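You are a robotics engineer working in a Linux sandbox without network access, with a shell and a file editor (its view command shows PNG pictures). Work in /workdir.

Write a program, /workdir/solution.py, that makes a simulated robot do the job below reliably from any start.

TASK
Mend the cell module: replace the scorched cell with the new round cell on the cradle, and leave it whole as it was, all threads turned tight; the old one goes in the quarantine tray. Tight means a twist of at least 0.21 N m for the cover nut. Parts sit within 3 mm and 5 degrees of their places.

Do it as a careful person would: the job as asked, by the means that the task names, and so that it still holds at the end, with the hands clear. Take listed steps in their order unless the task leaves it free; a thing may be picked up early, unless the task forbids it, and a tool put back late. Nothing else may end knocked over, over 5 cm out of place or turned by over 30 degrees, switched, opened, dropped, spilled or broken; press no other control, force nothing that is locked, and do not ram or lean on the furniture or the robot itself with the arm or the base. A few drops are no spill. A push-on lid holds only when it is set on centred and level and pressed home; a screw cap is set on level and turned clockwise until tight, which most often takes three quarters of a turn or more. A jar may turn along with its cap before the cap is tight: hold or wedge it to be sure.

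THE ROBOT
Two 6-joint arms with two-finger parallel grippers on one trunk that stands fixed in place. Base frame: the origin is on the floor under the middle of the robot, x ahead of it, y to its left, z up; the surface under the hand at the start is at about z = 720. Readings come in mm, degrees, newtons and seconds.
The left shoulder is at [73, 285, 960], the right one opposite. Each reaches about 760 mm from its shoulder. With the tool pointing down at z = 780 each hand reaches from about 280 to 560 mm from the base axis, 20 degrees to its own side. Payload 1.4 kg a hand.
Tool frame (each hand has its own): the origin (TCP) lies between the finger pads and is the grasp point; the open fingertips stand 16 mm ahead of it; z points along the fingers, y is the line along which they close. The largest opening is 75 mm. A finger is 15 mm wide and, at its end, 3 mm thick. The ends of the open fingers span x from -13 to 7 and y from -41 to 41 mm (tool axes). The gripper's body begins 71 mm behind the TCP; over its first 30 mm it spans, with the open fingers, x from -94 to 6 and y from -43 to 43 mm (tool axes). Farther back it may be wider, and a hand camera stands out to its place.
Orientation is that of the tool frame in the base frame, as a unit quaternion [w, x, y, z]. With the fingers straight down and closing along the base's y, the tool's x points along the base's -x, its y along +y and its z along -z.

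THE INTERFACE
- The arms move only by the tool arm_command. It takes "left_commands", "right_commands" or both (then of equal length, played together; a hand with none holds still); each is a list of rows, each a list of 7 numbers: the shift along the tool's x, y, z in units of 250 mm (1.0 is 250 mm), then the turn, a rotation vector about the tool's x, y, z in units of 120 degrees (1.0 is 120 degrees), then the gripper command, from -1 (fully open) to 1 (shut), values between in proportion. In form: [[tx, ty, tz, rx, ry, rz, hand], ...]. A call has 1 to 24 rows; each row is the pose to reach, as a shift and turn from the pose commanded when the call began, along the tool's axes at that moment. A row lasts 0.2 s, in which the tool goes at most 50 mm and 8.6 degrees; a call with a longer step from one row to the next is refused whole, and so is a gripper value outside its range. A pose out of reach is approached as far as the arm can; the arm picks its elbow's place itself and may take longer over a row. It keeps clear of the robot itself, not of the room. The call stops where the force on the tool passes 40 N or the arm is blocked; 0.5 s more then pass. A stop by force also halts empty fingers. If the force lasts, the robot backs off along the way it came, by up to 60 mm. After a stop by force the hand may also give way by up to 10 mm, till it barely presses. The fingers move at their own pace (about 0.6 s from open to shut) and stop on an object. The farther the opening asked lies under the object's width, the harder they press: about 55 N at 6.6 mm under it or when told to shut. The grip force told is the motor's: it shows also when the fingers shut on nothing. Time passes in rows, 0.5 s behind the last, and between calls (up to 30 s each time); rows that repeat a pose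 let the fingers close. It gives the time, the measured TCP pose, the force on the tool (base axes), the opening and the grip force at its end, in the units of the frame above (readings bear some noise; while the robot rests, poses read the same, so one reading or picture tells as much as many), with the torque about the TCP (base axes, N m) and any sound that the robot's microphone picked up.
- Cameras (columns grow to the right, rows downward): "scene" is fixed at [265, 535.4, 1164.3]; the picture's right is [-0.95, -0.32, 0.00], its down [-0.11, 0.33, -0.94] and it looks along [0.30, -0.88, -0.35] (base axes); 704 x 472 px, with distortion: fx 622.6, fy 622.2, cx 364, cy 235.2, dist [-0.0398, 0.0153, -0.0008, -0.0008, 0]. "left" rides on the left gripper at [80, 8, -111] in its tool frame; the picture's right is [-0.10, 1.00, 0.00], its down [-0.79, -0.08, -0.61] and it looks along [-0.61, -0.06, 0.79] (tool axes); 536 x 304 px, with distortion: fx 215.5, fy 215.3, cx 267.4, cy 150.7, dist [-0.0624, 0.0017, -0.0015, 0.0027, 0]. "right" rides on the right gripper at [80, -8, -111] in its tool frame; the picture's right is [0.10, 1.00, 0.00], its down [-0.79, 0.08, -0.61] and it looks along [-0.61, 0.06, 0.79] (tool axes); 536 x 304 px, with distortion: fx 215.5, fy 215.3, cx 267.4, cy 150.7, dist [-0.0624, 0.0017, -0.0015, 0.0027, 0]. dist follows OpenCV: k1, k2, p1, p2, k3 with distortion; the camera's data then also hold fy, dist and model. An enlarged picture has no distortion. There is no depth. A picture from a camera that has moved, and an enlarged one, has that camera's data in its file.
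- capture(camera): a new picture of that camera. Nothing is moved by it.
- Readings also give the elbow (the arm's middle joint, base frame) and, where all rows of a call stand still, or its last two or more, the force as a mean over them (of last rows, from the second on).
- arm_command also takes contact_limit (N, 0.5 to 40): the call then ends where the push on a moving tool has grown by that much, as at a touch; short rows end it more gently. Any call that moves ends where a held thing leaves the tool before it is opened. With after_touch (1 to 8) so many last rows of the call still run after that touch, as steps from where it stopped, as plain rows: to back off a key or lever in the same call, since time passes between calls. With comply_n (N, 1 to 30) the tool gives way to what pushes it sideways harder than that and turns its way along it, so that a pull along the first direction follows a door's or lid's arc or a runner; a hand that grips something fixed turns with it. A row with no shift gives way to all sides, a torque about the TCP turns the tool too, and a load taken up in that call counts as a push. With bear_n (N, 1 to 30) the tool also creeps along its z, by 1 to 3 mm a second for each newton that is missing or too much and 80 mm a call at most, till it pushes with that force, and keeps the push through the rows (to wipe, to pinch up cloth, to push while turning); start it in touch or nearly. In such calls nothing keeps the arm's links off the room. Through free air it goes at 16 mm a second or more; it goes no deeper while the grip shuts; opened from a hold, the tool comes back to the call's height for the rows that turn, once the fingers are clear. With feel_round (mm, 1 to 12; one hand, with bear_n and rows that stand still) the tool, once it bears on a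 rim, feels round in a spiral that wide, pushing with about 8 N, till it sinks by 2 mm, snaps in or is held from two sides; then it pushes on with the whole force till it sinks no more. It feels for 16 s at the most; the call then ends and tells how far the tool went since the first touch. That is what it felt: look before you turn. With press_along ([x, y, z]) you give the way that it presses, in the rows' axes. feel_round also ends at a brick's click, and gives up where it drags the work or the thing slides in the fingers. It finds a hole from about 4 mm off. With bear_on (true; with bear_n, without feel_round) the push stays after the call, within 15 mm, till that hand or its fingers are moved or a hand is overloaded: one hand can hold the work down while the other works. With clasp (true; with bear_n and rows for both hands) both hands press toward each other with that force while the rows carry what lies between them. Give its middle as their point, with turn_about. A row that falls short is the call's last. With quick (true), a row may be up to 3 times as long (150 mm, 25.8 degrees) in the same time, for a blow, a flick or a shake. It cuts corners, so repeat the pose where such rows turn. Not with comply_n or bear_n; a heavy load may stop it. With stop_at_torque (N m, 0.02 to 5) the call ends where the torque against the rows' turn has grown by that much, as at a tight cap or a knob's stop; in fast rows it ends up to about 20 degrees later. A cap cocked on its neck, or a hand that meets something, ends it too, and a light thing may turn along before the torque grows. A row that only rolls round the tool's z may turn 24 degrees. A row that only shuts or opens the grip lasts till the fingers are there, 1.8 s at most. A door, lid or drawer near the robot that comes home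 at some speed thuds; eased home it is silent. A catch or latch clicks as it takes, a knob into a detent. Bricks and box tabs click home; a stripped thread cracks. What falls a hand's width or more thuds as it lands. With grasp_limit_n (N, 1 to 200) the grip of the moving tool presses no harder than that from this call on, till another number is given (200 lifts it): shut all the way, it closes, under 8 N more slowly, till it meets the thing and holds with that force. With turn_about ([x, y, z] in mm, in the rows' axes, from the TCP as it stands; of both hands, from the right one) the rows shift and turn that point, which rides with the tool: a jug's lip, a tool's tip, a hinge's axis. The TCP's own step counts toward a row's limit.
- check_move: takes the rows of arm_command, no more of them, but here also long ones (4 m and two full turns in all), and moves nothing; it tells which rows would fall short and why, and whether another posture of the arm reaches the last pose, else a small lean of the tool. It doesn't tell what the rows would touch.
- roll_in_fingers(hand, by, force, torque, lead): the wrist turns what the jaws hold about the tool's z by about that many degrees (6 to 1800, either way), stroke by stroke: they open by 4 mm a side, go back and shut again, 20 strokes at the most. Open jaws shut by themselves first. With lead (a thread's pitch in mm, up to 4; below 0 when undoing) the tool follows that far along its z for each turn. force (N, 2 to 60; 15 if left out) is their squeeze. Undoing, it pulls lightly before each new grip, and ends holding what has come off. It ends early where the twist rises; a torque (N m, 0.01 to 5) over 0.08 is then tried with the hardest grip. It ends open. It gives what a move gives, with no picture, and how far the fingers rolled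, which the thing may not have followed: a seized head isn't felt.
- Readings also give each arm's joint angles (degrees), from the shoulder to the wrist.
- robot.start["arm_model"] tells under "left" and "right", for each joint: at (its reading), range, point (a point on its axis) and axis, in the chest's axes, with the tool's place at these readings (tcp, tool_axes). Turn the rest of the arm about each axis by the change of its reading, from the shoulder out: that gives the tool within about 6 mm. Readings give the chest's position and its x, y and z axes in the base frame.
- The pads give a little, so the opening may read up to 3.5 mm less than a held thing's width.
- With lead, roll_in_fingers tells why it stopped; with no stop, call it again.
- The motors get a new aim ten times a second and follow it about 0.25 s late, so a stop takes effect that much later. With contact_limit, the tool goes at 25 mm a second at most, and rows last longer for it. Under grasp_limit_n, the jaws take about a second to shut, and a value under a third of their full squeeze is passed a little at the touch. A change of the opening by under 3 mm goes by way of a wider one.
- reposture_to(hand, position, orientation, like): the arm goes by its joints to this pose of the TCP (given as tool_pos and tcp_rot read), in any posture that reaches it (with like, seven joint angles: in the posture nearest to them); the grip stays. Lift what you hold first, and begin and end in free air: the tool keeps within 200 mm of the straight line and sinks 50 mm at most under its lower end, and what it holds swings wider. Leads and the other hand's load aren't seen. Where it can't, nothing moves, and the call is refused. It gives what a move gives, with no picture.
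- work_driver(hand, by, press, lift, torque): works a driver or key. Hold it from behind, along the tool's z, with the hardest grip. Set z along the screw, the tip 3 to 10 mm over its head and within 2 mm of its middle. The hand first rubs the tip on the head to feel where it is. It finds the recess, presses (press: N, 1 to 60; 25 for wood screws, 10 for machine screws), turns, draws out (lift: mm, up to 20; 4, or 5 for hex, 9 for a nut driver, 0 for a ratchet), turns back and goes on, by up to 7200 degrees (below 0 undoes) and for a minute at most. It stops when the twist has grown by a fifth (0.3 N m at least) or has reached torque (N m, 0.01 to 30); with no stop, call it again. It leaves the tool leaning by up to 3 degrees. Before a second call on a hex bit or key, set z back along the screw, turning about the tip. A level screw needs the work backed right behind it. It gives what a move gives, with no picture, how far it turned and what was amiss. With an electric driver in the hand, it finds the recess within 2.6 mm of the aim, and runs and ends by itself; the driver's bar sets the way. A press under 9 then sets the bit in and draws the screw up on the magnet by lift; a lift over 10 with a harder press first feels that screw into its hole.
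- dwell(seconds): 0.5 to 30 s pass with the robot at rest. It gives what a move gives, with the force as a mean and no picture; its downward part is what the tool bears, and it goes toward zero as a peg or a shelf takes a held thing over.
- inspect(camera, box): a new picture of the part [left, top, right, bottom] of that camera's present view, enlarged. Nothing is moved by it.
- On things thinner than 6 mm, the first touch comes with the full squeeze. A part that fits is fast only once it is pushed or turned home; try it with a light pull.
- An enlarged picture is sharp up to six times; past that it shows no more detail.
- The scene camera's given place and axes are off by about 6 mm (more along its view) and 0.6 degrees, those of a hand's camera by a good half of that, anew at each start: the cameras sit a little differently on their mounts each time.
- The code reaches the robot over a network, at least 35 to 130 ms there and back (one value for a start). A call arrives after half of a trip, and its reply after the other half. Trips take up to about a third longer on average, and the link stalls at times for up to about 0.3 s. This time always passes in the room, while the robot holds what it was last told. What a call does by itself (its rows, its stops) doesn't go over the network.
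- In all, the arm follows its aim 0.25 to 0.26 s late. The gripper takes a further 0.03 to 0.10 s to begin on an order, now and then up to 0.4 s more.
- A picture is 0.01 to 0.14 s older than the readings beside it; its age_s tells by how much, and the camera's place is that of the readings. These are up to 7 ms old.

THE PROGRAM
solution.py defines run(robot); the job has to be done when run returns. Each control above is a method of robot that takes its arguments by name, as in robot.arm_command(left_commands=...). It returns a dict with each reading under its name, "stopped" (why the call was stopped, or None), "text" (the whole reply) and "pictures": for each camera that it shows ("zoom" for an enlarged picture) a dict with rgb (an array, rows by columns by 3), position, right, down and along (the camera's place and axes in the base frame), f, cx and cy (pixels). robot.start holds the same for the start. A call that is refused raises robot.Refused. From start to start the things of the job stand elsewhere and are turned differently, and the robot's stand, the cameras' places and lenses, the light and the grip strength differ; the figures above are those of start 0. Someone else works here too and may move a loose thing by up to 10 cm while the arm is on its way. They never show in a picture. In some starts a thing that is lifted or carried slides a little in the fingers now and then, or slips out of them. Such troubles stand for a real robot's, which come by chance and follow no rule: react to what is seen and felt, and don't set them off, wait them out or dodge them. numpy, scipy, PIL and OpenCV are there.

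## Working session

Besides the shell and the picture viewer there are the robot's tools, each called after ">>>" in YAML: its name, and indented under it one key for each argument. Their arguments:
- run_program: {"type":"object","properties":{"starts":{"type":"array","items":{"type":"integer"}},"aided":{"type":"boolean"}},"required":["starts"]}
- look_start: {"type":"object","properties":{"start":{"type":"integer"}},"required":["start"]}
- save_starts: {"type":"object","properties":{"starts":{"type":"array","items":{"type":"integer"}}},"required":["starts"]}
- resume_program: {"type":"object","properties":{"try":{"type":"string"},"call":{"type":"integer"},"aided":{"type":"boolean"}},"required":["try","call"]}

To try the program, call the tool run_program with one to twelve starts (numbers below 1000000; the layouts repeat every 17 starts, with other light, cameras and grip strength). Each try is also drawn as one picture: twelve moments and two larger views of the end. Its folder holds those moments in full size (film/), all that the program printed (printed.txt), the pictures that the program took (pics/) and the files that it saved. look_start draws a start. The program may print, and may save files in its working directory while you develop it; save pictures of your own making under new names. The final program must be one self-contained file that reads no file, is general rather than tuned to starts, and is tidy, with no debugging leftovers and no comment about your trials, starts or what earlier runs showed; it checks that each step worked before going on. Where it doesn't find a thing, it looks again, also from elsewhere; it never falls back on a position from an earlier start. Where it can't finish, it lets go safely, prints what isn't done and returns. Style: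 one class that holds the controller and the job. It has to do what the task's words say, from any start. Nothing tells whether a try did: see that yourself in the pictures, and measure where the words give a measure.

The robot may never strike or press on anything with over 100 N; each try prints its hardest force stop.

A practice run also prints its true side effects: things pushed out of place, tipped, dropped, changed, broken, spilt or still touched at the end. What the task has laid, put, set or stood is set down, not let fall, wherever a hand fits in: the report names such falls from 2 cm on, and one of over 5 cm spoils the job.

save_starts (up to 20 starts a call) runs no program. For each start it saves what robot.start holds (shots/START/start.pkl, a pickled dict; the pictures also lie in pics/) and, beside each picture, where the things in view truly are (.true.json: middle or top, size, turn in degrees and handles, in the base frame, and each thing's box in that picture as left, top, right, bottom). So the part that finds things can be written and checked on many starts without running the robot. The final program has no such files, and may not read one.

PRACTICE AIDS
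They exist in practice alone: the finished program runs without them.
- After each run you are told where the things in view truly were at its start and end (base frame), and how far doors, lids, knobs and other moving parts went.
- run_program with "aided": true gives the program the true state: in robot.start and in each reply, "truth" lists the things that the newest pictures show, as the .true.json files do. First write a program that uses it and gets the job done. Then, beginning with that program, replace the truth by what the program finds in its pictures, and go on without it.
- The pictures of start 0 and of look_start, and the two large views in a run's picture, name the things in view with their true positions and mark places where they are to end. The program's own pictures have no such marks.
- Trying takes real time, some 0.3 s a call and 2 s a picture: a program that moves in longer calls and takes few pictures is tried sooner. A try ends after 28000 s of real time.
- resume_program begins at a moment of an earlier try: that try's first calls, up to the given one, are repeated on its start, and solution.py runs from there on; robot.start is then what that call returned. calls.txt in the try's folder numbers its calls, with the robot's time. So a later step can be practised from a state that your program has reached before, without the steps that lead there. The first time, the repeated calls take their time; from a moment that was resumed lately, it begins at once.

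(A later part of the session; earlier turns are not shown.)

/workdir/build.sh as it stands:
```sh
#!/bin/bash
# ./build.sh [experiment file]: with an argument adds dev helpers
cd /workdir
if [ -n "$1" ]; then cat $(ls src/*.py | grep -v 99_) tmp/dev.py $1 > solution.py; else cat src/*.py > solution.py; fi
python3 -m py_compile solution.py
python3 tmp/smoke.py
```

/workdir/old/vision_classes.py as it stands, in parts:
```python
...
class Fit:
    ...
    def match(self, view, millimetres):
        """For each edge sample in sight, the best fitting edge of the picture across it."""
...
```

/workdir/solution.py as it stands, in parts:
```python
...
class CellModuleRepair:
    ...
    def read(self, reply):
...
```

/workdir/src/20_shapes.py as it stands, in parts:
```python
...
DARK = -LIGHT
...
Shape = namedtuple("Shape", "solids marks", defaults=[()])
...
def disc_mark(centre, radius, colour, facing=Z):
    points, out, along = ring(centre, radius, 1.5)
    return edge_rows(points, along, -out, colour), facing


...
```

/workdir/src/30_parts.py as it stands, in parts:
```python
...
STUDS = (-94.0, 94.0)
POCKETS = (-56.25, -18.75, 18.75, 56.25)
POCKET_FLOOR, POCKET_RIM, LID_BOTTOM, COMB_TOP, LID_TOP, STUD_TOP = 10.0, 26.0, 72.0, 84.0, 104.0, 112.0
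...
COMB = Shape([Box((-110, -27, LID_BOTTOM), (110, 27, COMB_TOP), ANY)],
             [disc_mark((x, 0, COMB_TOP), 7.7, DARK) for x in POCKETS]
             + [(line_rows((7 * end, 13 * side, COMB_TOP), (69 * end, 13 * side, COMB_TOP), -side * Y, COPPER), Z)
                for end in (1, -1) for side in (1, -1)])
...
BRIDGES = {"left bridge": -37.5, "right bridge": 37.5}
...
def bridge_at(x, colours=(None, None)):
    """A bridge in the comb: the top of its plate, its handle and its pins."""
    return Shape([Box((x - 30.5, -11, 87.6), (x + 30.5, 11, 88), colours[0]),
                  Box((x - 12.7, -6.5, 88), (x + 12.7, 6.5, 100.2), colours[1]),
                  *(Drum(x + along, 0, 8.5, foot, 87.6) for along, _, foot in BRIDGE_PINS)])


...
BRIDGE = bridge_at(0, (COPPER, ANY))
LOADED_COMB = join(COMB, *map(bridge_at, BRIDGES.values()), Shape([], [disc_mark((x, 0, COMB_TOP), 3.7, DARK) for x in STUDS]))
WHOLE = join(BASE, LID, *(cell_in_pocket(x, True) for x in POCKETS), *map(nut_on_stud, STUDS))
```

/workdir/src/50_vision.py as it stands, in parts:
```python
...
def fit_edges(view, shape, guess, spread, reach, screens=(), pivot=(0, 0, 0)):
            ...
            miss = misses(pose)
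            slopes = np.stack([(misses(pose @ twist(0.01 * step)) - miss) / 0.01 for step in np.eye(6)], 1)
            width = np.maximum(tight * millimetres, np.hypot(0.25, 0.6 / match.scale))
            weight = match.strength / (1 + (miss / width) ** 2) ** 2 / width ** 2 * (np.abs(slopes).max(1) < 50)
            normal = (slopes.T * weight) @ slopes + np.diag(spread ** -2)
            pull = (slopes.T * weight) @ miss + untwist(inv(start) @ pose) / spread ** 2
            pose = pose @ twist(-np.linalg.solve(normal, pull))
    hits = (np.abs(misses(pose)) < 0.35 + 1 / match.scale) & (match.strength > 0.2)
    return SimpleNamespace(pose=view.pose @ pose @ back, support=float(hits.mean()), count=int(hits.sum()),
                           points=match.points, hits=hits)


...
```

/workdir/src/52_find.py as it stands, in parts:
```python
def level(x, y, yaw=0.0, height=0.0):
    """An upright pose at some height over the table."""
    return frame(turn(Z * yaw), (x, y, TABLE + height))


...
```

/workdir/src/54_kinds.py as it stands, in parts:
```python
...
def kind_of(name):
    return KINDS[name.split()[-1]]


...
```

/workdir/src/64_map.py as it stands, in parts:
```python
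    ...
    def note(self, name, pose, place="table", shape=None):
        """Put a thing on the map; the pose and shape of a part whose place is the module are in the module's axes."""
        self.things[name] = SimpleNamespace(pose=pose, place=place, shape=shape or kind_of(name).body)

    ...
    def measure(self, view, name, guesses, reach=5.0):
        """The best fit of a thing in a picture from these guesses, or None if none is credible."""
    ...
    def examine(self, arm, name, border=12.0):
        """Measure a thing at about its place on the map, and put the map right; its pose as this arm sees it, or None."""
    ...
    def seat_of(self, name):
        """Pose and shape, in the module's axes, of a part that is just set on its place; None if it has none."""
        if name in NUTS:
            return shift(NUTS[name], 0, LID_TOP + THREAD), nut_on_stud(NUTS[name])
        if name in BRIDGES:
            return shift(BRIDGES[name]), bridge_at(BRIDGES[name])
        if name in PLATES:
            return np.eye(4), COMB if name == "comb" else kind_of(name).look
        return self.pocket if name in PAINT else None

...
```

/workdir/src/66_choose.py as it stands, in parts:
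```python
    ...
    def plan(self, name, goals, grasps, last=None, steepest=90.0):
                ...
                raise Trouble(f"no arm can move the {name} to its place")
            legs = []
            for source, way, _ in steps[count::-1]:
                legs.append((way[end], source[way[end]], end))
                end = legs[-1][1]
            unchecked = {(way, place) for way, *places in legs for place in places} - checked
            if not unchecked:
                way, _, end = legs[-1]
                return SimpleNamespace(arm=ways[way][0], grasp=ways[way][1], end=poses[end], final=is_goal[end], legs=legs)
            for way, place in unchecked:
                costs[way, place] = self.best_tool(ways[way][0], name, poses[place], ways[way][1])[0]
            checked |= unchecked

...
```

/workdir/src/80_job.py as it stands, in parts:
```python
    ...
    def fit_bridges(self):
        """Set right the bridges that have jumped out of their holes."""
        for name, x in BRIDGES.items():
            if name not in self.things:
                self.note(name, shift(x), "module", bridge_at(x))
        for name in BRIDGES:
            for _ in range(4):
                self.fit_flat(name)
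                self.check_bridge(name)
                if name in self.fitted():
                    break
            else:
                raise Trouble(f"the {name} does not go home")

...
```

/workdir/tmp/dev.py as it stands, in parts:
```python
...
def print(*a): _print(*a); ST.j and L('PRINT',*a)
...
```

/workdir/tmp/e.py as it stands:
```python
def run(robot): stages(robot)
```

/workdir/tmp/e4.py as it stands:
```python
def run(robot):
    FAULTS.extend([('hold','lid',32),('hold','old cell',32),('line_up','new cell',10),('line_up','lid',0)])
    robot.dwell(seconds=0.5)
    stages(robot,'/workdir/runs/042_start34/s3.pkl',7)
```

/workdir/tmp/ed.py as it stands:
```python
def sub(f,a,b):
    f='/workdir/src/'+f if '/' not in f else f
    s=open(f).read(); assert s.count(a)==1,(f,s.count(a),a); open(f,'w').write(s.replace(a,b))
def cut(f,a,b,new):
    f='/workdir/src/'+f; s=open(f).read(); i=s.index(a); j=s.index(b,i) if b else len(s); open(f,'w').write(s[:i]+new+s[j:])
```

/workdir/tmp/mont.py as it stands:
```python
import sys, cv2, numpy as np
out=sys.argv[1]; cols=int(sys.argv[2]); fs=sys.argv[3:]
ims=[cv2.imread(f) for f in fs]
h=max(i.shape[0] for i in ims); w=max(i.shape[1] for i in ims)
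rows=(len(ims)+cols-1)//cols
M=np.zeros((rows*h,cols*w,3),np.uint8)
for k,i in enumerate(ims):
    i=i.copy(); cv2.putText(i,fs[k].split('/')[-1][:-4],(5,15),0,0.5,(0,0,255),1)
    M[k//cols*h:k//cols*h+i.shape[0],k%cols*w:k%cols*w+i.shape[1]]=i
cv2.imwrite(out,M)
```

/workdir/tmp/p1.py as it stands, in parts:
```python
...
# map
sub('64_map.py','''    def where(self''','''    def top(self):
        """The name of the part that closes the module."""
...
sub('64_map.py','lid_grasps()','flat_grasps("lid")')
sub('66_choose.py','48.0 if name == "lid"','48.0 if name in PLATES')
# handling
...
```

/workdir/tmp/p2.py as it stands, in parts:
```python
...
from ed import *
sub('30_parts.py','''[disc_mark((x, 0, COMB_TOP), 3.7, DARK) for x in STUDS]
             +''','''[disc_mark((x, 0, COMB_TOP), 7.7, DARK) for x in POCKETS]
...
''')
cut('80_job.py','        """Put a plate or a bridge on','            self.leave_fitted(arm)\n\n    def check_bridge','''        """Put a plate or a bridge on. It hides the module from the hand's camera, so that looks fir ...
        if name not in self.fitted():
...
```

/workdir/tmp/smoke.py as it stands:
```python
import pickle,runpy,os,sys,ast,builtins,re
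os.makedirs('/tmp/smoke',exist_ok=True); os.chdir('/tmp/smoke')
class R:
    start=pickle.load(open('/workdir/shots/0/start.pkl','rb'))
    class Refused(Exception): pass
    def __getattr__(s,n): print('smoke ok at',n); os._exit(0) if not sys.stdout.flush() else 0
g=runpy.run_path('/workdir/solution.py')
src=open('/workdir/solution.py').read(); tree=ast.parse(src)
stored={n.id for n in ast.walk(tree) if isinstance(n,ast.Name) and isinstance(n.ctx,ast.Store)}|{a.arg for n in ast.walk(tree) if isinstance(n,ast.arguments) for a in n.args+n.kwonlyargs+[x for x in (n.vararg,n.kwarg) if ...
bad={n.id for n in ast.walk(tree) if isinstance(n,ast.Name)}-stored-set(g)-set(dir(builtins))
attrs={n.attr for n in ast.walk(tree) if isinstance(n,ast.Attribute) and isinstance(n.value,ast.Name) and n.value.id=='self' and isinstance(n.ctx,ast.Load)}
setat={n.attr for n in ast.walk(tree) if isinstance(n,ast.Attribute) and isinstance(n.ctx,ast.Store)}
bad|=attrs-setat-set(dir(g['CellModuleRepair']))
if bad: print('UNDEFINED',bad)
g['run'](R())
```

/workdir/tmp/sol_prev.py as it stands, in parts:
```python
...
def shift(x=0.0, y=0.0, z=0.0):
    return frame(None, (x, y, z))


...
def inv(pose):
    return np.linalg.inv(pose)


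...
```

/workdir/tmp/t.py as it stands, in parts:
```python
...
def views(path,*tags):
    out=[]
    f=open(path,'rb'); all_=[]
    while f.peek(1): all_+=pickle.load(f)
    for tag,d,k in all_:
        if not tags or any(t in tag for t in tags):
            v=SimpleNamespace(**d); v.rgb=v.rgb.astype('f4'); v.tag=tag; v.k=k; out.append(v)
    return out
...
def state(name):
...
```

>>> resume_program:
  try: "042_start41"
  call: 451
  aided: true

```text
start 41: the program ran to its end; ended at 1304 s after 199 calls; force stops 0; side effects: none; picture: runs/054_start41/film.png
truly, at the start (base frame, mm): module base middle [551.0, 154.0, 776.0], turned -128.0 degrees; round cell middle [586.0, 199.0, 765.0], turned -128.0 degrees; round cell middle [540.0, 139.0, 765.0], turned -128.0 degrees; round cell middle [517.0, 110.0, 765.0], turned -128.0 degrees; round cell middle [664.0, -82.0, 741.0], turned -29.0 degrees; cell comb middle [551.0, 154.0, 798.0], turned -128.0 degrees; module cover middle [551.0, 154.0, 814.0], turned -128.0 degrees; cover nut middle [609.0, 228.0, 833.0], turned -128.0 degrees; cover nut middle [494.0, 80.0, 833.0], turned -128.0 degrees; scorched cell middle [563.0, 169.0, 765.0], turned -128.0 degrees; bin top [625.0, 355.0, 724.0], turned -90.0 degrees; quarantine tray middle [625.0, 355.0, 737.0], turned -90.0 degrees
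truly, at the end (base frame, mm): module base middle [546.0, 156.0, 776.0], turned -128.0 degrees; round cell middle [581.0, 201.0, 765.0], turned -128.0 degrees; round cell middle [534.0, 142.0, 765.0], turned -128.0 degrees; round cell middle [511.0, 112.0, 765.0], turned -128.0 degrees; round cell middle [557.0, 171.0, 765.0], turned 0.0 degrees; cell comb middle [546.0, 156.0, 798.0], turned -128.0 degrees; module cover middle [546.0, 156.0, 814.0], turned -128.0 degrees; cover nut middle [487.0, 272.0, 729.0], turned 168.0 degrees; cover nut middle [409.0, 4.0, 729.0], turned -61.0 degrees; scorched cell middle [629.0, 354.0, 759.0], turned -170.0 degrees; bin top [625.0, 355.0, 724.0], turned -90.0 degrees; quarantine tray middle [625.0, 355.0, 737.0], turned -90.0 degrees; cradle middle [663.0, -82.0, 726.0], turned -118.0 degrees; leaflet middle [849.0, 29.0, 853.0], turned -96.0 degrees
Trouble with putting the lid back: the fingers missed the left bridge
done to 8 call 650 t 1303.3
```

```bash
cd /workdir; cat tmp/lg.sh; W=170 tmp/lg.sh 054_start41 500 650 'follow\|settle' | head -120
```

```text
#!/bin/bash
# lg.sh RUN FROM TO [exclude]
awk -v a=$2 -v b=$3 '$1>=a && $1<=b' /workdir/runs/$1/log.txt | grep -v "${4:-^$}" | sed 's/sweep w(/sw(/; s/= None//; s/\.0\b//g; s/  */ /g; s/\[ /[/g; s/z(-\?0.00 -\?0.00)//g; s/ (1)$//; s/, / /g' | cut -c1-${W:-170}
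500 1018s examine L module = <536.3 155 719.4 h-128.1 z(0.01 0.00)> [0.88 482] T[546 156 776] y-128 t0
500 1018s mate> L <0 0 0 h0 > 40
500 1018s line_up> L <0 0 0 h0 > 40 0
504 1031s compare L R = (<-1.5 -0.5 51.7 h0.1 z(0.01 -0.00)>) eye[224. 249. 267.] base[0.87 466] part[0.98 127] seen[-0.5 -0.7 123.7] believed[-0.6 -0.7 122.7] rot[-0.2 1
507 1040s compare L R = (<-3.6 2.5 51.1 h0.8 z(0.01 0.01)>) eye[371. -256. 131.] base[0.94 530] part[0.87 145] seen[-2.5 2.9 123.1] believed[0. 0.3 122.8] rot[-0.6 1.1 0.
512 1050s line_up = <535.9 153.6 718.6 h-128.6 z(0.01 0.02)> (12)
522 1069s lower L = -1.1 err[0.2 -1.3 -1.1] F[5.1 -2.4 5.1] (3)
522 1069s ease_down L 40 = True (10)
522 1069s release> L
527 1075s examine L module = <535.2 152.9 718 h-128.5 z(0.02 -0.00)> [0.74 257] T[546 156 776] y-128 t0
528 1075s glance L comb = (<537.1 151.7 718.7 h-128.6 z(-0.01 0.01)> 1.4) [0.93 172] T[546 156 798] y-128 t0
528 1075s confirm comb L module<536.6 152.8 720 h-128.5 >
528 1075s check_bridge> left bridge
530 1079s examine L module = <535.7 156.1 718.9 h-128.5 z(0.02 -0.01)> [0.85 238] T[546 156 776] y-128 t0
531 1079s glance L left bridge = (<561.5 181.5 721.5 h-128.6 z(0.01 0.01)> 3.5) [0.65 43] T[571 183 813] y-128 t16
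534 1089s examine L module = <536.8 160.5 719.2 h-127 z(0.01 -0.03)> [0.87 335] T[546 156 776] y-128 t0
535 1089s glance L left bridge = (None inf) [0.65 37] T[571 183 813] y-128 t16
538 1100s examine R module = <538.2 159.6 721.1 h-128.3 z(0.00 -0.01)> [0.77 307] T[546 156 776] y-128 t0
539 1100s glance R left bridge = (<563.3 190.2 721.9 h-130.4 z(-0.01 -0.02)> 1.9) [0.74 42] T[571 183 813] y-128 t16
542 1108s examine R module = <536.3 157.6 718 h-128.1 z(0.01 -0.01)> [0.94 271] T[546 156 776] y-128 t0
543 1108s glance R left bridge = (None inf) [0.58 38] T[571 183 813] y-128 t16
543 1108s plan left bridge [1] [20] = plan L G(-160 w14) <560 186.2 720 h-128.1 > final True legs 1 (0)
543 1108s take> L left bridge G(-160 w14)
547 1120s examine L left bridge [0.50 33] T[571 183 813] y-128 t16
547 1120s search> left bridge
549 1124s examine L module = <536.1 159.1 718.1 h-127.8 z(0.01 -0.03)> [0.83 151] T[546 156 776] y-128 t0
550 1124s glance L left bridge = (<560.3 184.6 722 h-127.5 z(0.02 -0.01)> 4.1) [0.71 47] T[571 183 813] y-128 t16
550 1124s confirm left bridge module<559.9 186.5 720 h-127.8 > (3)
550 1124s take = False (7)
550 1124s plan left bridge [1] [20] = plan L G(-165 w14) <559.9 186.5 720 h-127.8 > final True legs 1 (0)
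550 1124s take> L left bridge G(-165 w14)
554 1134s examine L module = <536.4 156.6 715.5 h-128.4 z(0.01 -0.00)> [0.94 150] T[546 156 776] y-128 t0
561 1142s PRINT Trouble with putting the lid back: the fingers missed the left bridge
561 1142s recover>
562 1143s anchor L
565 1148s anchor R
566 1149s look_over_module>
568 1153s examine L module = <535.8 156.6 715.8 h-128.2 z(0.02 -0.01)> [0.97 301] T[546 156 776] y-128 t0
569 1153s glance L comb = (<539.2 152.1 715.7 h-128.8 z(-0.02 0.05)> 4.4) [0.94 138] T[546 156 798] y-128 t0
569 1153s confirm comb L module<537.6 155.5 720 h-128.2 >
570 1153s glance L left bridge = (<560.8 185.5 717.7 h-127.7 z(-0.00 -0.02)> 2.8) [0.73 48] T[568 185 810] y-128 t0
570 1153s confirm left bridge L module<560.8 185 720 h-128.2 >
571 1153s glance L right bridge = (<515.5 129.7 722.8 h-127.5 z(-0.02 -0.03)> 3) [0.85 56] T[523 126 810] y-128 t0
571 1153s confirm right bridge L module<514.4 126.1 720 h-128.2 >
571 1153s check_bridge> left bridge
573 1156s examine L module = <535.4 156.8 717 h-128.2 z(0.03 -0.01)> [0.93 288] T[546 156 776] y-128 t0
574 1156s glance L left bridge = (<562.1 185.8 718 h-127.8 z(-0.01 -0.01)> 2.3) [0.80 53] T[568 185 810] y-128 t0
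577 1166s examine L module = <537.9 157.4 718.7 h-127.5 z(0.01 -0.02)> [0.85 388] T[546 156 776] y-128 t0
578 1166s glance L left bridge = (<558.6 185.1 721 h-126.8 z(-0.02 -0.00)> 5.3) [0.91 52] T[568 185 810] y-128 t0
581 1177s examine R module = <538.1 158.2 720.4 h-128.4 z(-0.01 -0.02)> [0.85 225] T[546 156 776] y-128 t0
582 1177s glance R left bridge = (<557.4 187.9 721.2 h-128.2 z(0.03 0.00)> 2.6) [0.97 61] T[568 185 810] y-128 t0
585 1185s examine R module = <537.2 154.8 718.6 h-128.3 z(0.01 -0.01)> [0.94 403] T[546 156 776] y-128 t0
586 1185s glance R left bridge = (<560.6 181.3 718.3 h-128.5 z(-0.01 0.03)> 2.2) [0.97 57] T[568 185 810] y-128 t0
586 1185s check_bridge> right bridge
590 1196s examine L module = <537.2 153.2 720.7 h-127.9 z(0.01 -0.01)> [0.87 447] T[546 156 776] y-128 t0
591 1196s glance L right bridge = (<515.5 122 720 h-127.9 z(-0.02 0.01)> 1.2) [0.85 46] T[523 126 810] y-128 t0
594 1203s examine L module = <536.7 157.5 721 h-127.7 z(-0.00 0.01)> [0.85 282] T[546 156 776] y-128 t0
595 1203s glance L right bridge = (<510.1 127.1 722.1 h-127.7 z(0.01 0.01)> 3.7) [0.94 62] T[523 126 810] y-128 t0
598 1214s examine R module = <538.6 157 718.4 h-128.4 > [0.80 352] T[546 156 776] y-128 t0
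599 1214s glance R right bridge = (<513.5 127.4 717.8 h-128.5 z(0.01 -0.01)> 2.5) [0.96 54] T[523 126 810] y-128 t0
602 1221s examine R module = <537.2 153.9 719.6 h-128.6 z(0.01 -0.00)> [0.81 397] T[546 156 776] y-128 t0
603 1221s glance R right bridge = (<514.5 122.1 718.7 h-129.6 z(-0.00 0.02)> 1.4) [0.88 52] T[523 126 810] y-128 t0
603 1221s plan cover [1] [20] = plan L G(180 w54) <538.2 153.6 720 h-128.6 > final True legs 1 (0)
603 1221s take> L cover G(180 w54)
608 1234s examine L cover = <376.2 225.1 636 h-88.2 z(0.01 0.01)> [1.00 239] T[387 228 730] y-88 t0
615 1244s close L cover G(180 w54) gap 53.6 50
619 1247s check_hold L = True [0.98 182] mid[-1.4 0.3 9.7] ax[-0. 0.01 -1. ] gap 53.6 model[376.3 227. 759.7] T[385 228 759] y-88 t0
619 1247s take = True (16)
619 1247s hover> L <538.2 153.6 720 h-128.6 > [-85.93 68.67 6. ]
621 1251s check_hold L = True [0.97 181] mid[-1.8 0.2 9.6] ax[0. 0.01 -1. ] gap 53.6 model[453.3 222.1 870.6] T[461 223 870] y-129 t1
621 1251s hover = <538.2 153.6 720 h-128.6 > (2)
622 1251s examine L module = <535.7 154.5 719.4 h-128 z(0.02 -0.01)> [0.87 252] T[546 156 776] y-128 t0
622 1251s mate> L <0 0 0 h0 > 28
622 1251s line_up> L <0 0 0 h0 > 28 0
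625 1262s compare L R = (<4.2 5.8 47.7 h-0 z(0.02 -0.02)>) eye[342. 11. 255.] base[0.81 44] part[0.98 118] seen[5.5 4.4 131.7] believed[-1. 2.3 125.7] rot[0.4 0.7 -0.2]
627 1268s compare L R = (<0.7 6.3 43.6 h0.6 z(0.02 -0.01)>) eye[231. 247. 125.] base[0.79 380] part[0.66 99] seen[2.4 5.1 127.5] believed[-0.9 2.7 125.7] rot[0.3 1. 0.5]
629 1275s compare L R = (<1.4 5.6 43.7 h0.3 z(0.01 -0.03)>) eye[374. -98. 107.] base[0.86 357] part[0.73 152] seen[2.5 3.4 127.6] believed[-0.7 3.1 125.7] rot[1. 0.6 0.2]
636 1287s line_up = <535.5 155.2 718.5 h-128.1 z(0.02 0.00)> (14)
644 1297s lower L = -0.5 err[0.9 -0.5 -0.5] F[9.4 -3.3 6.4] (3)
644 1297s ease_down L 28 = True (8)
644 1297s release> L
649 1303s examine L module = <536 155.6 720 h-128 z(0.01 0.00)> [1.00 238] T[546 156 776] y-128 t0
650 1303s glance L cover = (<536 155.4 720.1 h-128 z(0.01 0.00)> 0.1) [1.00 238] T[546 156 814] y-128 t0
650 1303s confirm cover L module<537.1 155.8 720 h-128 >
650 1303s PRINT done to 8 call 650 t 1303.3
```

```bash
cd /workdir; ./build.sh tmp/e4.py
```

```text
smoke ok at dwell
```

>>> resume_program:
  try: "042_start34"
  call: 128
  aided: true

```text
start 34: the program ran to its end; ended at 493 s after 166 calls; force stops 0; side effects: rw bin was pushed out of place; picture: runs/055_start34/film.png
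truly, at the start (base frame, mm): module base middle [480.0, -216.0, 776.0], turned -123.0 degrees; round cell middle [511.0, -168.0, 765.0], turned -123.0 degrees; round cell middle [470.0, -231.0, 765.0], turned -123.0 degrees; round cell middle [450.0, -263.0, 765.0], turned -123.0 degrees; round cell middle [631.0, -333.0, 741.0], turned 16.0 degrees; cell comb middle [480.0, -216.0, 798.0], turned -123.0 degrees; module cover middle [480.0, -216.0, 814.0], turned -123.0 degrees; cover nut middle [531.0, -137.0, 833.0], turned -123.0 degrees; cover nut middle [429.0, -295.0, 833.0], turned -123.0 degrees; scorched cell middle [490.0, -200.0, 765.0], turned -123.0 degrees; bin top [590.0, -23.0, 724.0], turned -162.0 degrees; quarantine tray middle [590.0, -23.0, 737.0], turned -162.0 degrees
truly, at the end (base frame, mm): module base middle [507.0, 47.0, 776.0], turned -147.0 degrees; round cell middle [554.0, 78.0, 765.0], turned -146.0 degrees; round cell middle [492.0, 38.0, 765.0], turned -148.0 degrees; round cell middle [460.0, 17.0, 765.0], turned -147.0 degrees; round cell middle [631.0, -333.0, 741.0], turned 16.0 degrees; cell comb middle [507.0, 48.0, 799.0], turned -147.0 degrees; module cover middle [507.0, 49.0, 815.0], turned -147.0 degrees; cover nut middle [396.0, -100.0, 729.0], turned -50.0 degrees; cover nut middle [429.0, -4.0, 833.0], turned -146.0 degrees; scorched cell middle [523.0, 58.0, 765.0], turned -146.0 degrees; bin top [672.0, 143.0, 724.0], turned 164.0 degrees; cradle middle [631.0, -333.0, 726.0], turned -74.0 degrees
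Trouble with taking the lid off: the right arm met something on its way
Trouble with taking the lid off: test drop
Trouble with taking the lid off: the right arm met something on its way
FAILED stage 3 from call 199 at 363
```

```bash
cd /workdir; grep '=====' runs/042_start34/log.txt; W=150 tmp/lg.sh 055_start34 199 240 'follow\|settle' | head -30
```

```text
0 0s  ===== 0 looking over the table
64 159s  ===== 1 taking the left nut off
128 323s  ===== 2 taking the right nut off
199 473s  ===== 3 taking the lid off
222 508s  ===== 4 finding the scorched cell
224 512s  ===== 5 putting the scorched cell in the tray
247 549s  ===== 6 fitting the new cell
313 656s  ===== 7 putting the lid back
354 732s  ===== 8 putting the left nut back
467 949s  ===== 9 putting the right nut back
544 1110s  ===== 10 tightening the right nut
592 1186s  ===== 11 tightening the left nut
616 1219s  ===== 12 tightening the right nut
628 1237s  ===== 13 checking the job
199 473s ===== 3 taking the lid off
199 473s lay_aside> lid [20]
199 473s plan lid [934] [20] = plan R G(-155 w54) <475 100 648 h-144.7 > final True legs 1 (0)
199 473s take> R lid G(-155 w54)
201 327s TEXT right hand out of reach approached as far as the arm can: row 6 (row 6: the arm would meet the robot's body; short by 24 mm and 5 degree
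201 327s PRINT Trouble with taking the lid off: the right arm met something on its way
201 327s recover>
202 328s anchor L
203 329s REFUSED reposture_to it found no way there; nothing moved
203 329s anchor R (0)
205 333s look_over_module>
207 337s examine R module = <478.8 -228.3 721.1 h-124.7 z(0.00 -0.01)> [0.96 478] T[480 -215 776] y-123 t0
208 337s glance R lid = (<479.1 -228.4 721.1 h-124.8 z(0.00 -0.01)> 1.1) [0.97 313] T[480 -216 815] y-123 t0
208 337s confirm lid R module<479.1 -228.9 720 h-124.7 >
208 337s lay_aside> lid [20]
208 337s plan lid [934] [20] = plan R G(-155 w54) <475 100 648 h-144.7 > final True legs 1 (0)
208 337s take> R lid G(-155 w54)
211 342s examine R module = <478.7 -227.1 720.3 h-124.9 z(0.00 -0.01)> [0.98 236] T[480 -215 776] y-123 t0
228 361s close R lid G(-155 w54) gap 53.8 55
229 364s MOVED module base [480. -215. 776. -123. 0.] -> [481. -213. 783. -123. 4.]
230 365s MOVED module base [481. -213. 783. -123. 4.] -> [478. -217. 776. -123. 0.]
231 366s DROPPED lid []
231 366s PRINT Trouble with taking the lid off: test drop
231 366s recover>
232 367s anchor L
234 369s anchor R
235 370s part_lid>
235 370s search> cover
237 373s glance R cover = (<475.6 -228.9 721.1 h-124.2 z(0.00 -0.01)> 3.7) [0.99 257] T[477 -217 815] y-123 t0
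237 373s confirm cover module<478.7 -227.7 720 h-124.9 > (2)
```

>>> resume_program:
  try: "042_start34"
  call: 199
  aided: true

```text
start 34: the program ran to its end; ended at 1173 s after 419 calls; force stops 0; side effects: none; picture: runs/056_start34/film.png
truly, at the start (base frame, mm): module base middle [480.0, -216.0, 776.0], turned -123.0 degrees; round cell middle [511.0, -168.0, 765.0], turned -123.0 degrees; round cell middle [470.0, -231.0, 765.0], turned -123.0 degrees; round cell middle [450.0, -263.0, 765.0], turned -123.0 degrees; round cell middle [631.0, -333.0, 741.0], turned 16.0 degrees; cell comb middle [480.0, -216.0, 798.0], turned -123.0 degrees; module cover middle [480.0, -216.0, 814.0], turned -123.0 degrees; cover nut middle [531.0, -137.0, 833.0], turned -123.0 degrees; cover nut middle [429.0, -295.0, 833.0], turned -123.0 degrees; scorched cell middle [490.0, -200.0, 765.0], turned -123.0 degrees; bin top [590.0, -23.0, 724.0], turned -162.0 degrees; quarantine tray middle [590.0, -23.0, 737.0], turned -162.0 degrees
truly, at the end (base frame, mm): module base middle [480.0, -216.0, 776.0], turned -123.0 degrees; round cell middle [510.0, -169.0, 765.0], turned -124.0 degrees; round cell middle [470.0, -231.0, 765.0], turned -123.0 degrees; round cell middle [449.0, -263.0, 765.0], turned -124.0 degrees; round cell middle [490.0, -200.0, 765.0], turned 41.0 degrees; cell comb middle [479.0, -215.0, 798.0], turned -123.0 degrees; module cover middle [481.0, -216.0, 814.0], turned -123.0 degrees; cover nut middle [424.0, -64.0, 729.0], turned -36.0 degrees; cover nut middle [382.0, -387.0, 729.0], turned -51.0 degrees; scorched cell middle [599.0, -23.0, 759.0], turned -173.0 degrees; bin top [590.0, -23.0, 724.0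], turned -162.0 degrees; cradle middle [628.0, -334.0, 726.0], turned -75.0 degrees; quarantine tray middle [590.0, -23.0, 737.0], turned -162.0 degrees; leaflet middle [835.0, -116.0, 853.0], turned -85.0 degrees
Trouble with taking the lid off: test drop
Trouble with putting the scorched cell in the tray: test drop
Trouble with fitting the new cell: test drop
done to 8 call 617 t 1172.7
```

```bash
cd /workdir; ls runs | tail -3; W=150 tmp/lg.sh 056_start34 199 640 'follow\|settle\|compare\|examine\|glance' | grep 'PRINT\|DROPPED\|=====\|>\|confirm\|MOVED' | cut -c1-140 | head -110
```

```text
054_start41
055_start34
056_start34
199 473s ===== 3 taking the lid off
199 473s lay_aside> lid [20]
199 473s plan lid [934] [20] = plan R G(-155 w54) <475 100 648 h-144.7 > final True legs 1 (0)
199 473s take> R lid G(-155 w54)
209 492s DROPPED lid []
209 492s PRINT Trouble with taking the lid off: test drop
209 492s recover>
213 496s part_lid>
213 496s search> cover
215 499s confirm cover module<477.8 -228.2 720 h-124.6 > (2)
215 499s look_over_module>
218 502s confirm cover R module<478.1 -228.5 720 h-124.6 >
218 502s lay_aside> cover [20]
218 502s plan cover [937] [20] = plan R G(-155 w54) <475 100 636 h-144.6 > final True legs 1 (0)
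218 502s take> R cover G(-155 w54)
229 517s hover> R <475 100 636 h-144.6 >
231 522s hover = <475 100 636 h-144.6 > (2)
231 522s set_down> R <475 100 636 h-144.6 >
235 528s release> R
240 534s lay_aside> comb [20]
240 534s plan comb [542] [20] = plan R G(-165 w54) <550 -475 648 h175.4 > final True legs 1 (0)
240 534s take> R comb G(-165 w54)
250 550s hover> R <550 -475 648 h175.4 >
252 554s hover = <550 -475 648 h175.4 > (2)
252 554s set_down> R <550 -475 648 h175.4 >
257 560s release> R
262 566s ===== 4 finding the scorched cell
264 572s ===== 5 putting the scorched cell in the tray
264 572s plan old cell [24] [60] = plan R G(-40 w32) <611.4 -45 759 h-163 > final True legs 1 (0)
264 572s take> R old cell G(-40 w32)
275 591s DROPPED old cell []
275 591s PRINT Trouble with putting the scorched cell in the tray: test drop
275 591s recover>
279 595s search> old cell
282 598s confirm old cell table<491.1 -210.9 779.2 h180 > (3)
282 598s look_over_module>
284 603s plan old cell [24] [60] = plan R G(-40 w32) <611.4 -45 759 h-163 > final True legs 1 (0)
284 603s take> R old cell G(-40 w32)
296 621s hover> R <611.4 -45 759 h-163 >
298 626s hover = <611.4 -45 759 h137 > (2)
299 626s set_down> R <596.2 -38.3 759 h136.7 >
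302 631s release> R
307 637s ===== 6 fitting the new cell
307 637s plan new cell [1] [60] = plan R G(40 w32) <400 -150 755 h180 > final False legs 2 (0)
307 637s take> R new cell G(40 w32)
330 667s MOVED cradle [631. -333. 726. -74. 0.] -> [628. -334. 726. -75. 0.]
334 672s hover> R <400 -150 755 h180 >
337 682s hover = <400 -150 755 h-60 > (3)
337 682s set_down> R <400 -150 755 h-60 >
340 686s release> R
345 692s plan new cell [1] [60] = plan R G(0 w32) <488.6 -213.3 765 h55.7 > final True legs 1 (0)
345 692s take> R new cell G(0 w32)
359 714s hover> R <488.6 -213.3 765 h55.7 >
362 721s hover = <488.6 -213.3 765 h-74.3 > (3)
363 721s mate> R <-18.8 0 45 h50 > 16
363 721s line_up> R <-18.8 0 45 h50 > 16 0
381 749s line_up = <488.9 -213.8 767.2 h-74.5 > (18)
384 753s DROPPED new cell [('contact bridge' [([593 -461 738] 177 0) ([519 -458 738] 177 0)])]
384 753s PRINT Trouble with fitting the new cell: test drop
384 753s recover>
388 757s search> new cell
391 760s confirm new cell module<489.2 -213.3 765 h55.5 > (3)
391 760s look_over_module>
394 764s confirm new cell R module<489.2 -214.1 765 h55.5 >
394 764s ===== 7 putting the lid back
394 764s plan comb [1] [20] = plan R G(-165 w54) <478.5 -229.6 720 h-124.5 > final True legs 1 (0)
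394 764s take> R comb G(-165 w54)
406 781s hover> R <478.5 -229.6 720 h-124.5 > [-90.62 62.35 6. ]
408 785s hover = <478.5 -229.6 720 h-124.5 > (2)
409 785s mate> R <0 0 0 h0 > 40
409 785s line_up> R <0 0 0 h0 > 40 0
419 817s line_up = <479.5 -226.5 720.7 h-124.3 z(-0.01 0.01)> (10)
427 828s release> R
433 834s confirm comb R module<488.2 -212.4 720 h-124.4 >
433 834s check_bridge> left bridge
448 864s plan left bridge [1] [20] = plan R G(-180 w14) <500.9 -195.6 720 h-124.6 > final True legs 1 (0)
448 864s take> R left bridge G(-180 w14)
460 885s put_aside> R
460 885s hover> R <475 -450 639.5 h-164.6 >
462 890s hover = <475 -450 639.5 h-164.6 > (2)
462 890s set_down> R <475 -450 639.5 h-164.6 >
467 897s release> R
472 902s plan left bridge [1] [20] = plan R G(-180 w14) <500.9 -195.6 720 h-124.6 > final True legs 1 (0)
472 902s take> R left bridge G(-180 w14)
485 918s hover> R <500.9 -195.6 720 h-124.6 > [-90.59 62.4 6. ]
487 923s hover = <500.9 -195.6 720 h-124.6 > (2)
488 923s mate> R <-37.5 0 0 h0 > 3.5
488 923s line_up> R <-37.5 0 0 h0 > 3.5 0
503 959s line_up = <498 -191.6 717.6 h-124.8 > (15)
507 964s release> R
513 970s confirm left bridge R module<498.2 -197.7 720 h-124.5 >
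513 970s check_bridge> left bridge
528 1000s check_bridge> right bridge
545 1036s plan cover [1] [20] = plan R G(-155 w54) <482 -228.8 720 h-124.4 > final True legs 1 (0)
545 1036s take> R cover G(-155 w54)
563 1064s hover> R <482 -228.8 720 h-124.4 > [-90.78 62.12 6. ]
565 1068s hover = <482 -228.8 720 h-124.4 > (2)
566 1068s mate> R <0 0 0 h0 > 28
566 1068s line_up> R <0 0 0 h0 > 28 0
583 1105s line_up = <480.9 -229.8 722.6 h-124.4 > (17)
589 1120s line_up> R <0 0 0 h0 > 28 0
602 1150s line_up = <478.9 -228.3 719.9 h-124.7 > (13)
611 1167s release> R
617 1173s confirm cover R module<479.6 -227.4 720 h-124.5 >
617 1173s PRINT done to 8 call 617 t 1172.7
```

```bash
cd /workdir; W=190 tmp/lg.sh 056_start34 419 462 'follow\|settle' | head -40; python3 tmp/mont.py tmp/m.png 3 $(ls runs/056_start34/v43[0-9]*.jpg runs/056_start34/v44[0-8]*.jpg | head -9)
```

```text
419 817s line_up = <479.5 -226.5 720.7 h-124.3 z(-0.01 0.01)> (10)
427 828s lower R = -1.1 err[0.3 -0.3 -1.1] F[2. 0.2 6.8] (3)
427 828s ease_down R 40 = True (8)
427 828s release> R
432 834s examine R module = <487.3 -211.9 720.2 h-124.4 z(0.01 -0.01)> [0.65 200] T[480 -216 776] y-123 t0
433 834s glance R comb = (<488.1 -212.5 720.3 h-124.4 > 0.4) [0.80 171] T[479 -215 798] y-123 t0
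433 834s confirm comb R module<488.2 -212.4 720 h-124.4 >
433 834s check_bridge> left bridge
435 838s examine R module = <488 -216.7 719.8 h-124.3 z(-0.02 0.02)> [0.89 203] T[480 -216 776] y-123 t0
436 838s glance R left bridge = (<497.3 -200.9 723.5 h-124.5 > 19.8) [0.83 55] T[500 -184 810] y-123 t0
439 846s examine R module = <479.5 -229.3 719.6 h-124.6 z(-0.01 0.00)> [0.86 319] T[480 -216 776] y-123 t0
440 846s glance R left bridge = (<500.5 -197.1 719.9 h-124 z(-0.02 -0.00)> 0.9) [0.90 54] T[500 -184 810] y-123 t0
443 858s examine L module = <478.7 -231.2 717.7 h-124.5 > [0.80 324] T[480 -216 776] y-123 t0
444 858s glance L left bridge = (<500.1 -196.2 719.1 h-124.2 z(-0.01 0.00)> 4.7) [0.79 46] T[500 -184 810] y-123 t0
447 864s examine L module = <479.6 -226.6 718.1 h-124.6 > [0.88 297] T[480 -216 776] y-123 t0
448 864s glance L left bridge = (<498 -196 719.5 h-124.2 z(-0.00 -0.01)> 3.6) [0.93 54] T[500 -184 810] y-123 t0
448 864s plan left bridge [1] [20] = plan R G(-180 w14) <500.9 -195.6 720 h-124.6 > final True legs 1 (0)
448 864s take> R left bridge G(-180 w14)
453 877s examine R left bridge = <495.9 -201.5 721.8 h-124.4 z(0.01 0.04)> [0.83 55] T[500 -184 810] y-123 t0
456 882s close R left bridge G(-180 w14) gap 13 55
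460 885s check_hold R = True [0.93 27] mid[-9.5 0.2 27.2] ax[0.12 0.01 -0.99] gap 13 model[499.8 -193.5 818.5] T[498 -183 827] y-123 t1
460 885s take = True (12)
460 885s put_aside> R
460 885s hover> R <475 -450 639.5 h-164.6 >
462 890s check_hold R = True [0.94 30] mid[-11.1 0.6 30.2] ax[0.15 0.01 -0.99] gap 13 model[476.4 -452.1 756.1] T[478 -441 769] y-163 t4
462 890s hover = <475 -450 639.5 h-164.6 > (2)
462 890s set_down> R <475 -450 639.5 h-164.6 >
```

View /workdir/tmp/m.png

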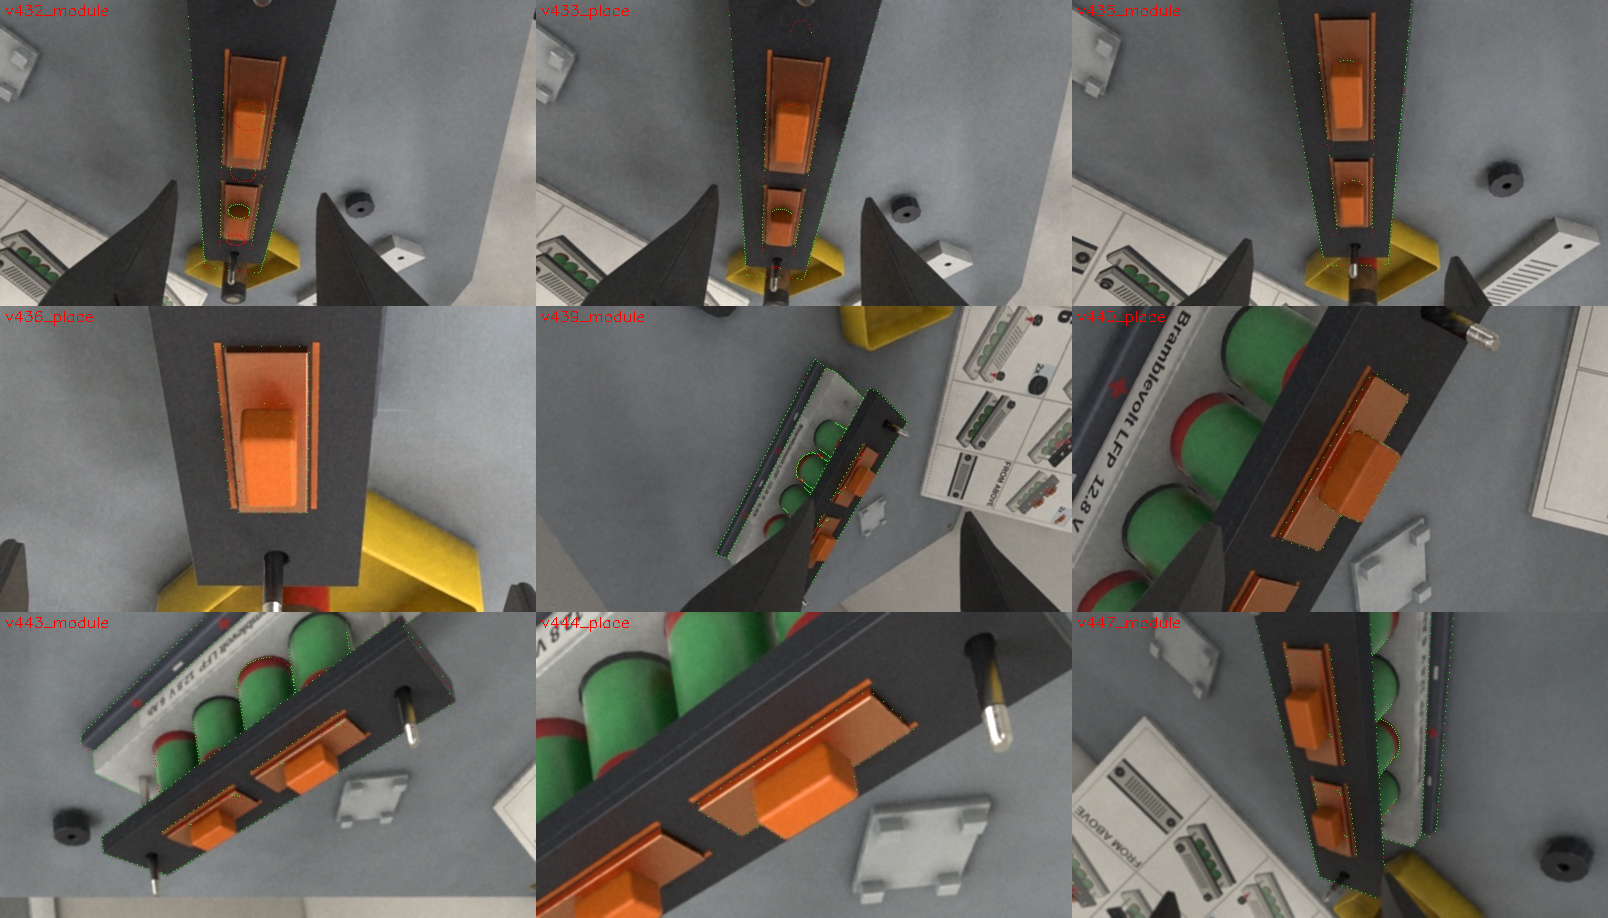

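```bash
cd /workdir; cp -r src old/src_056; python3 - <<'EOF'
import sys; sys.path.insert(0,'tmp')
from ed import *
sub('30_parts.py','''             [disc_mark((x, 0, COMB_TOP), 7.7, DARK) for x in POCKETS]
''','''             [disc_mark((x, 0, COMB_TOP), 7.7, DARK) for x in POCKETS] + [disc_mark((x, 0, COMB_TOP), 3.7, DARK) for x in STUDS]
''')
sub('30_parts.py',', Shape([], [disc_mark((x, 0, COMB_TOP), 3.7, DARK) for x in STUDS]))',')')
sub('64_map.py','return np.eye(4), COMB if name == "comb" else kind_of(name).look','return np.eye(4), kind_of(name).look')
sub('80_job.py','''        for name, x in BRIDGES.items():
            if name not in self.things:
''','''        self.things["comb"].shape = COMB
        for name, x in BRIDGES.items():
            if name not in self.things:
''')
EOF
./build.sh tmp/e.py; cat > tmp/b10.py <<'EOF'
import sys; sys.path.insert(0,'tmp')
from t import *
V=views('runs/056_start34/views.pkl')
j=state('056_start34/s8'); j.things.pop('cover')
M=level(479.5,-228.5,-124.4)
for loaded in (1,0):
  for n in BRIDGES: j.things.pop(n,None)
  j.things['comb'].shape=LOADED_COMB if loaded else COMB
  if not loaded:
    for n,x in BRIDGES.items(): j.note(n,shift(x),'module',bridge_at(x))
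  for v in V:
    n=int(v.tag.split()[0])
    if 'module' in v.tag and 430<n<545:
        j.things['module'].pose=M.copy(); j.snap=lambda *a:v
        P=j.examine(None,'module'); f=j.measure(v,'module',[P]) if P is not None else None
        print(v.tag,P is not None and (inv(M)@P@shift(z=84))[:3,3].round(1),f and (round(f.support,2),f.count))
EOF
python3 tmp/b10.py
```

```text
smoke ok at reposture_to
432 module [-1.9 -1.9 84.2] (0.96, 185)
435 module [ 2.1 -1.6 84.2] (0.96, 212)
439 module [ 0.6 -0.  83.3] (0.8, 306)
443 module [ 1.1  0.9 82.1] (0.79, 340)
447 module [-1.7 -1.1 82.2] (0.88, 309)
488 module [-0.3 -0.7 82. ] (0.93, 272)
512 module [ 1.4 -2.1 84.3] (0.88, 140)
515 module [ 3.1 -0.8 87.4] (0.83, 213)
519 module [ 1.4  0.9 84. ] (0.86, 374)
523 module [ 2.7  1.2 79.3] (0.82, 376)
527 module [-0.3  1.7 81.8] (0.84, 361)
531 module [-0.1 -1.4 83. ] (0.93, 322)
535 module [ 0.6 -1.5 82.9] (0.87, 241)
540 module [ 1.7  0.3 82.5] (0.8, 414)
544 module [-1.2  2.2 83.6] (0.84, 385)
432 module [-1.9 -1.9 84.2] (0.96, 185)
435 module [ 2.1 -1.6 84.2] (0.96, 212)
439 module [ 0.6 -0.  83.3] (0.8, 306)
443 module [ 1.1  0.9 82.1] (0.79, 340)
447 module [-1.7 -1.1 82.2] (0.88, 309)
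488 module [-0.3 -0.7 82. ] (0.93, 272)
512 module [ 1.4 -2.1 84.3] (0.88, 140)
515 module [ 3.1 -0.8 87.4] (0.83, 213)
519 module [ 1.4  0.9 84. ] (0.86, 374)
523 module [ 2.7  1.2 79.3] (0.82, 376)
527 module [-0.3  1.7 81.8] (0.84, 361)
531 module [-0.1 -1.4 83. ] (0.93, 322)
535 module [ 0.6 -1.5 82.9] (0.87, 241)
540 module [ 1.7  0.3 82.5] (0.8, 414)
544 module [-1.2  2.2 83.6] (0.84, 385)
```

```bash
cd /workdir; python3 - <<'EOF'
import sys; sys.path.insert(0,'tmp')
from ed import *
sub('66_choose.py',', final=is_goal[end], legs=legs)',', final=is_goal[end])')
sub('50_vision.py','''count=int(hits.sum()),
                           points=match.points, hits=hits)''','count=int(hits.sum()))')
EOF
cat > build.sh <<'EOF'
#!/bin/bash
# ./build.sh [experiment file]: with an argument adds dev helpers
cd /workdir
if [ -n "$1" ]; then cat $(ls src/*.py | grep -v 99_) | sed 's/, final=is_goal\[end\])/, final=is_goal[end], legs=legs)/; s/count=int(hits.sum()))/count=int(hits.sum()), points=match.points, hits=hits)/' | cat - tmp/dev.py $1 > solution.py; else cat src/*.py > solution.py; fi
python3 -m py_compile solution.py
python3 tmp/smoke.py
EOF
./build.sh; cat > tmp/unused.py <<'EOF'
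import ast,re,collections
s=open('/workdir/solution.py').read(); t=ast.parse(s)
load=collections.Counter(); store=set()
for n in ast.walk(t):
    if isinstance(n,ast.Name): (load.update([n.id]) if isinstance(n.ctx,ast.Load) else store.add(n.id))
    elif isinstance(n,ast.Attribute): (load.update([n.attr]) if isinstance(n.ctx,ast.Load) else store.add(n.attr))
    elif isinstance(n,ast.FunctionDef): store.add(n.name)
    elif isinstance(n,ast.Call) and getattr(n.func,'id','')=='SimpleNamespace': store|={k.arg for k in n.keywords if k.arg}
print('unused',sorted(x for x in store if not load[x]))
for f in ast.walk(t):
    if isinstance(f,ast.FunctionDef):
        used={n.id for n in ast.walk(f) if isinstance(n,ast.Name) and isinstance(n.ctx,ast.Load)}
        st={n.id for n in ast.walk(f) if isinstance(n,ast.Name) and isinstance(n.ctx,ast.Store)}|{a.arg for a in f.args.args}
        u=st-used-{'_'}
        if u: print(f.name,u)
print('classes',[n.name for n in ast.walk(t) if isinstance(n,ast.ClassDef)],'lines',s.count('\n'),'long',sum(len(l)>140 for l in s.split('\n')),max(map(len,s.split('\n'))))
EOF
python3 tmp/unused.py; grep -n 'self.reason' solution.py | wc -l; awk 'length>135{print FILENAME": "FNR": "length}' src/*.py
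```

```text
smoke ok at reposture_to
unused ['GREEN', '_', '__init__', 'force', 'squeeze']
arm_balls {'elbow'}
balls {'self'}
classes ['CellModuleRepair'] lines 2344 long 3 144
5
src/54_kinds.py: 65: 139
src/64_map.py: 81: 138
src/64_map.py: 100: 139
src/64_map.py: 294: 144
src/64_map.py: 326: 138
src/64_map.py: 337: 136
src/70_handle.py: 103: 142
src/72_line.py: 29: 137
src/72_line.py: 34: 140
src/72_line.py: 64: 144
src/80_job.py: 109: 136
```

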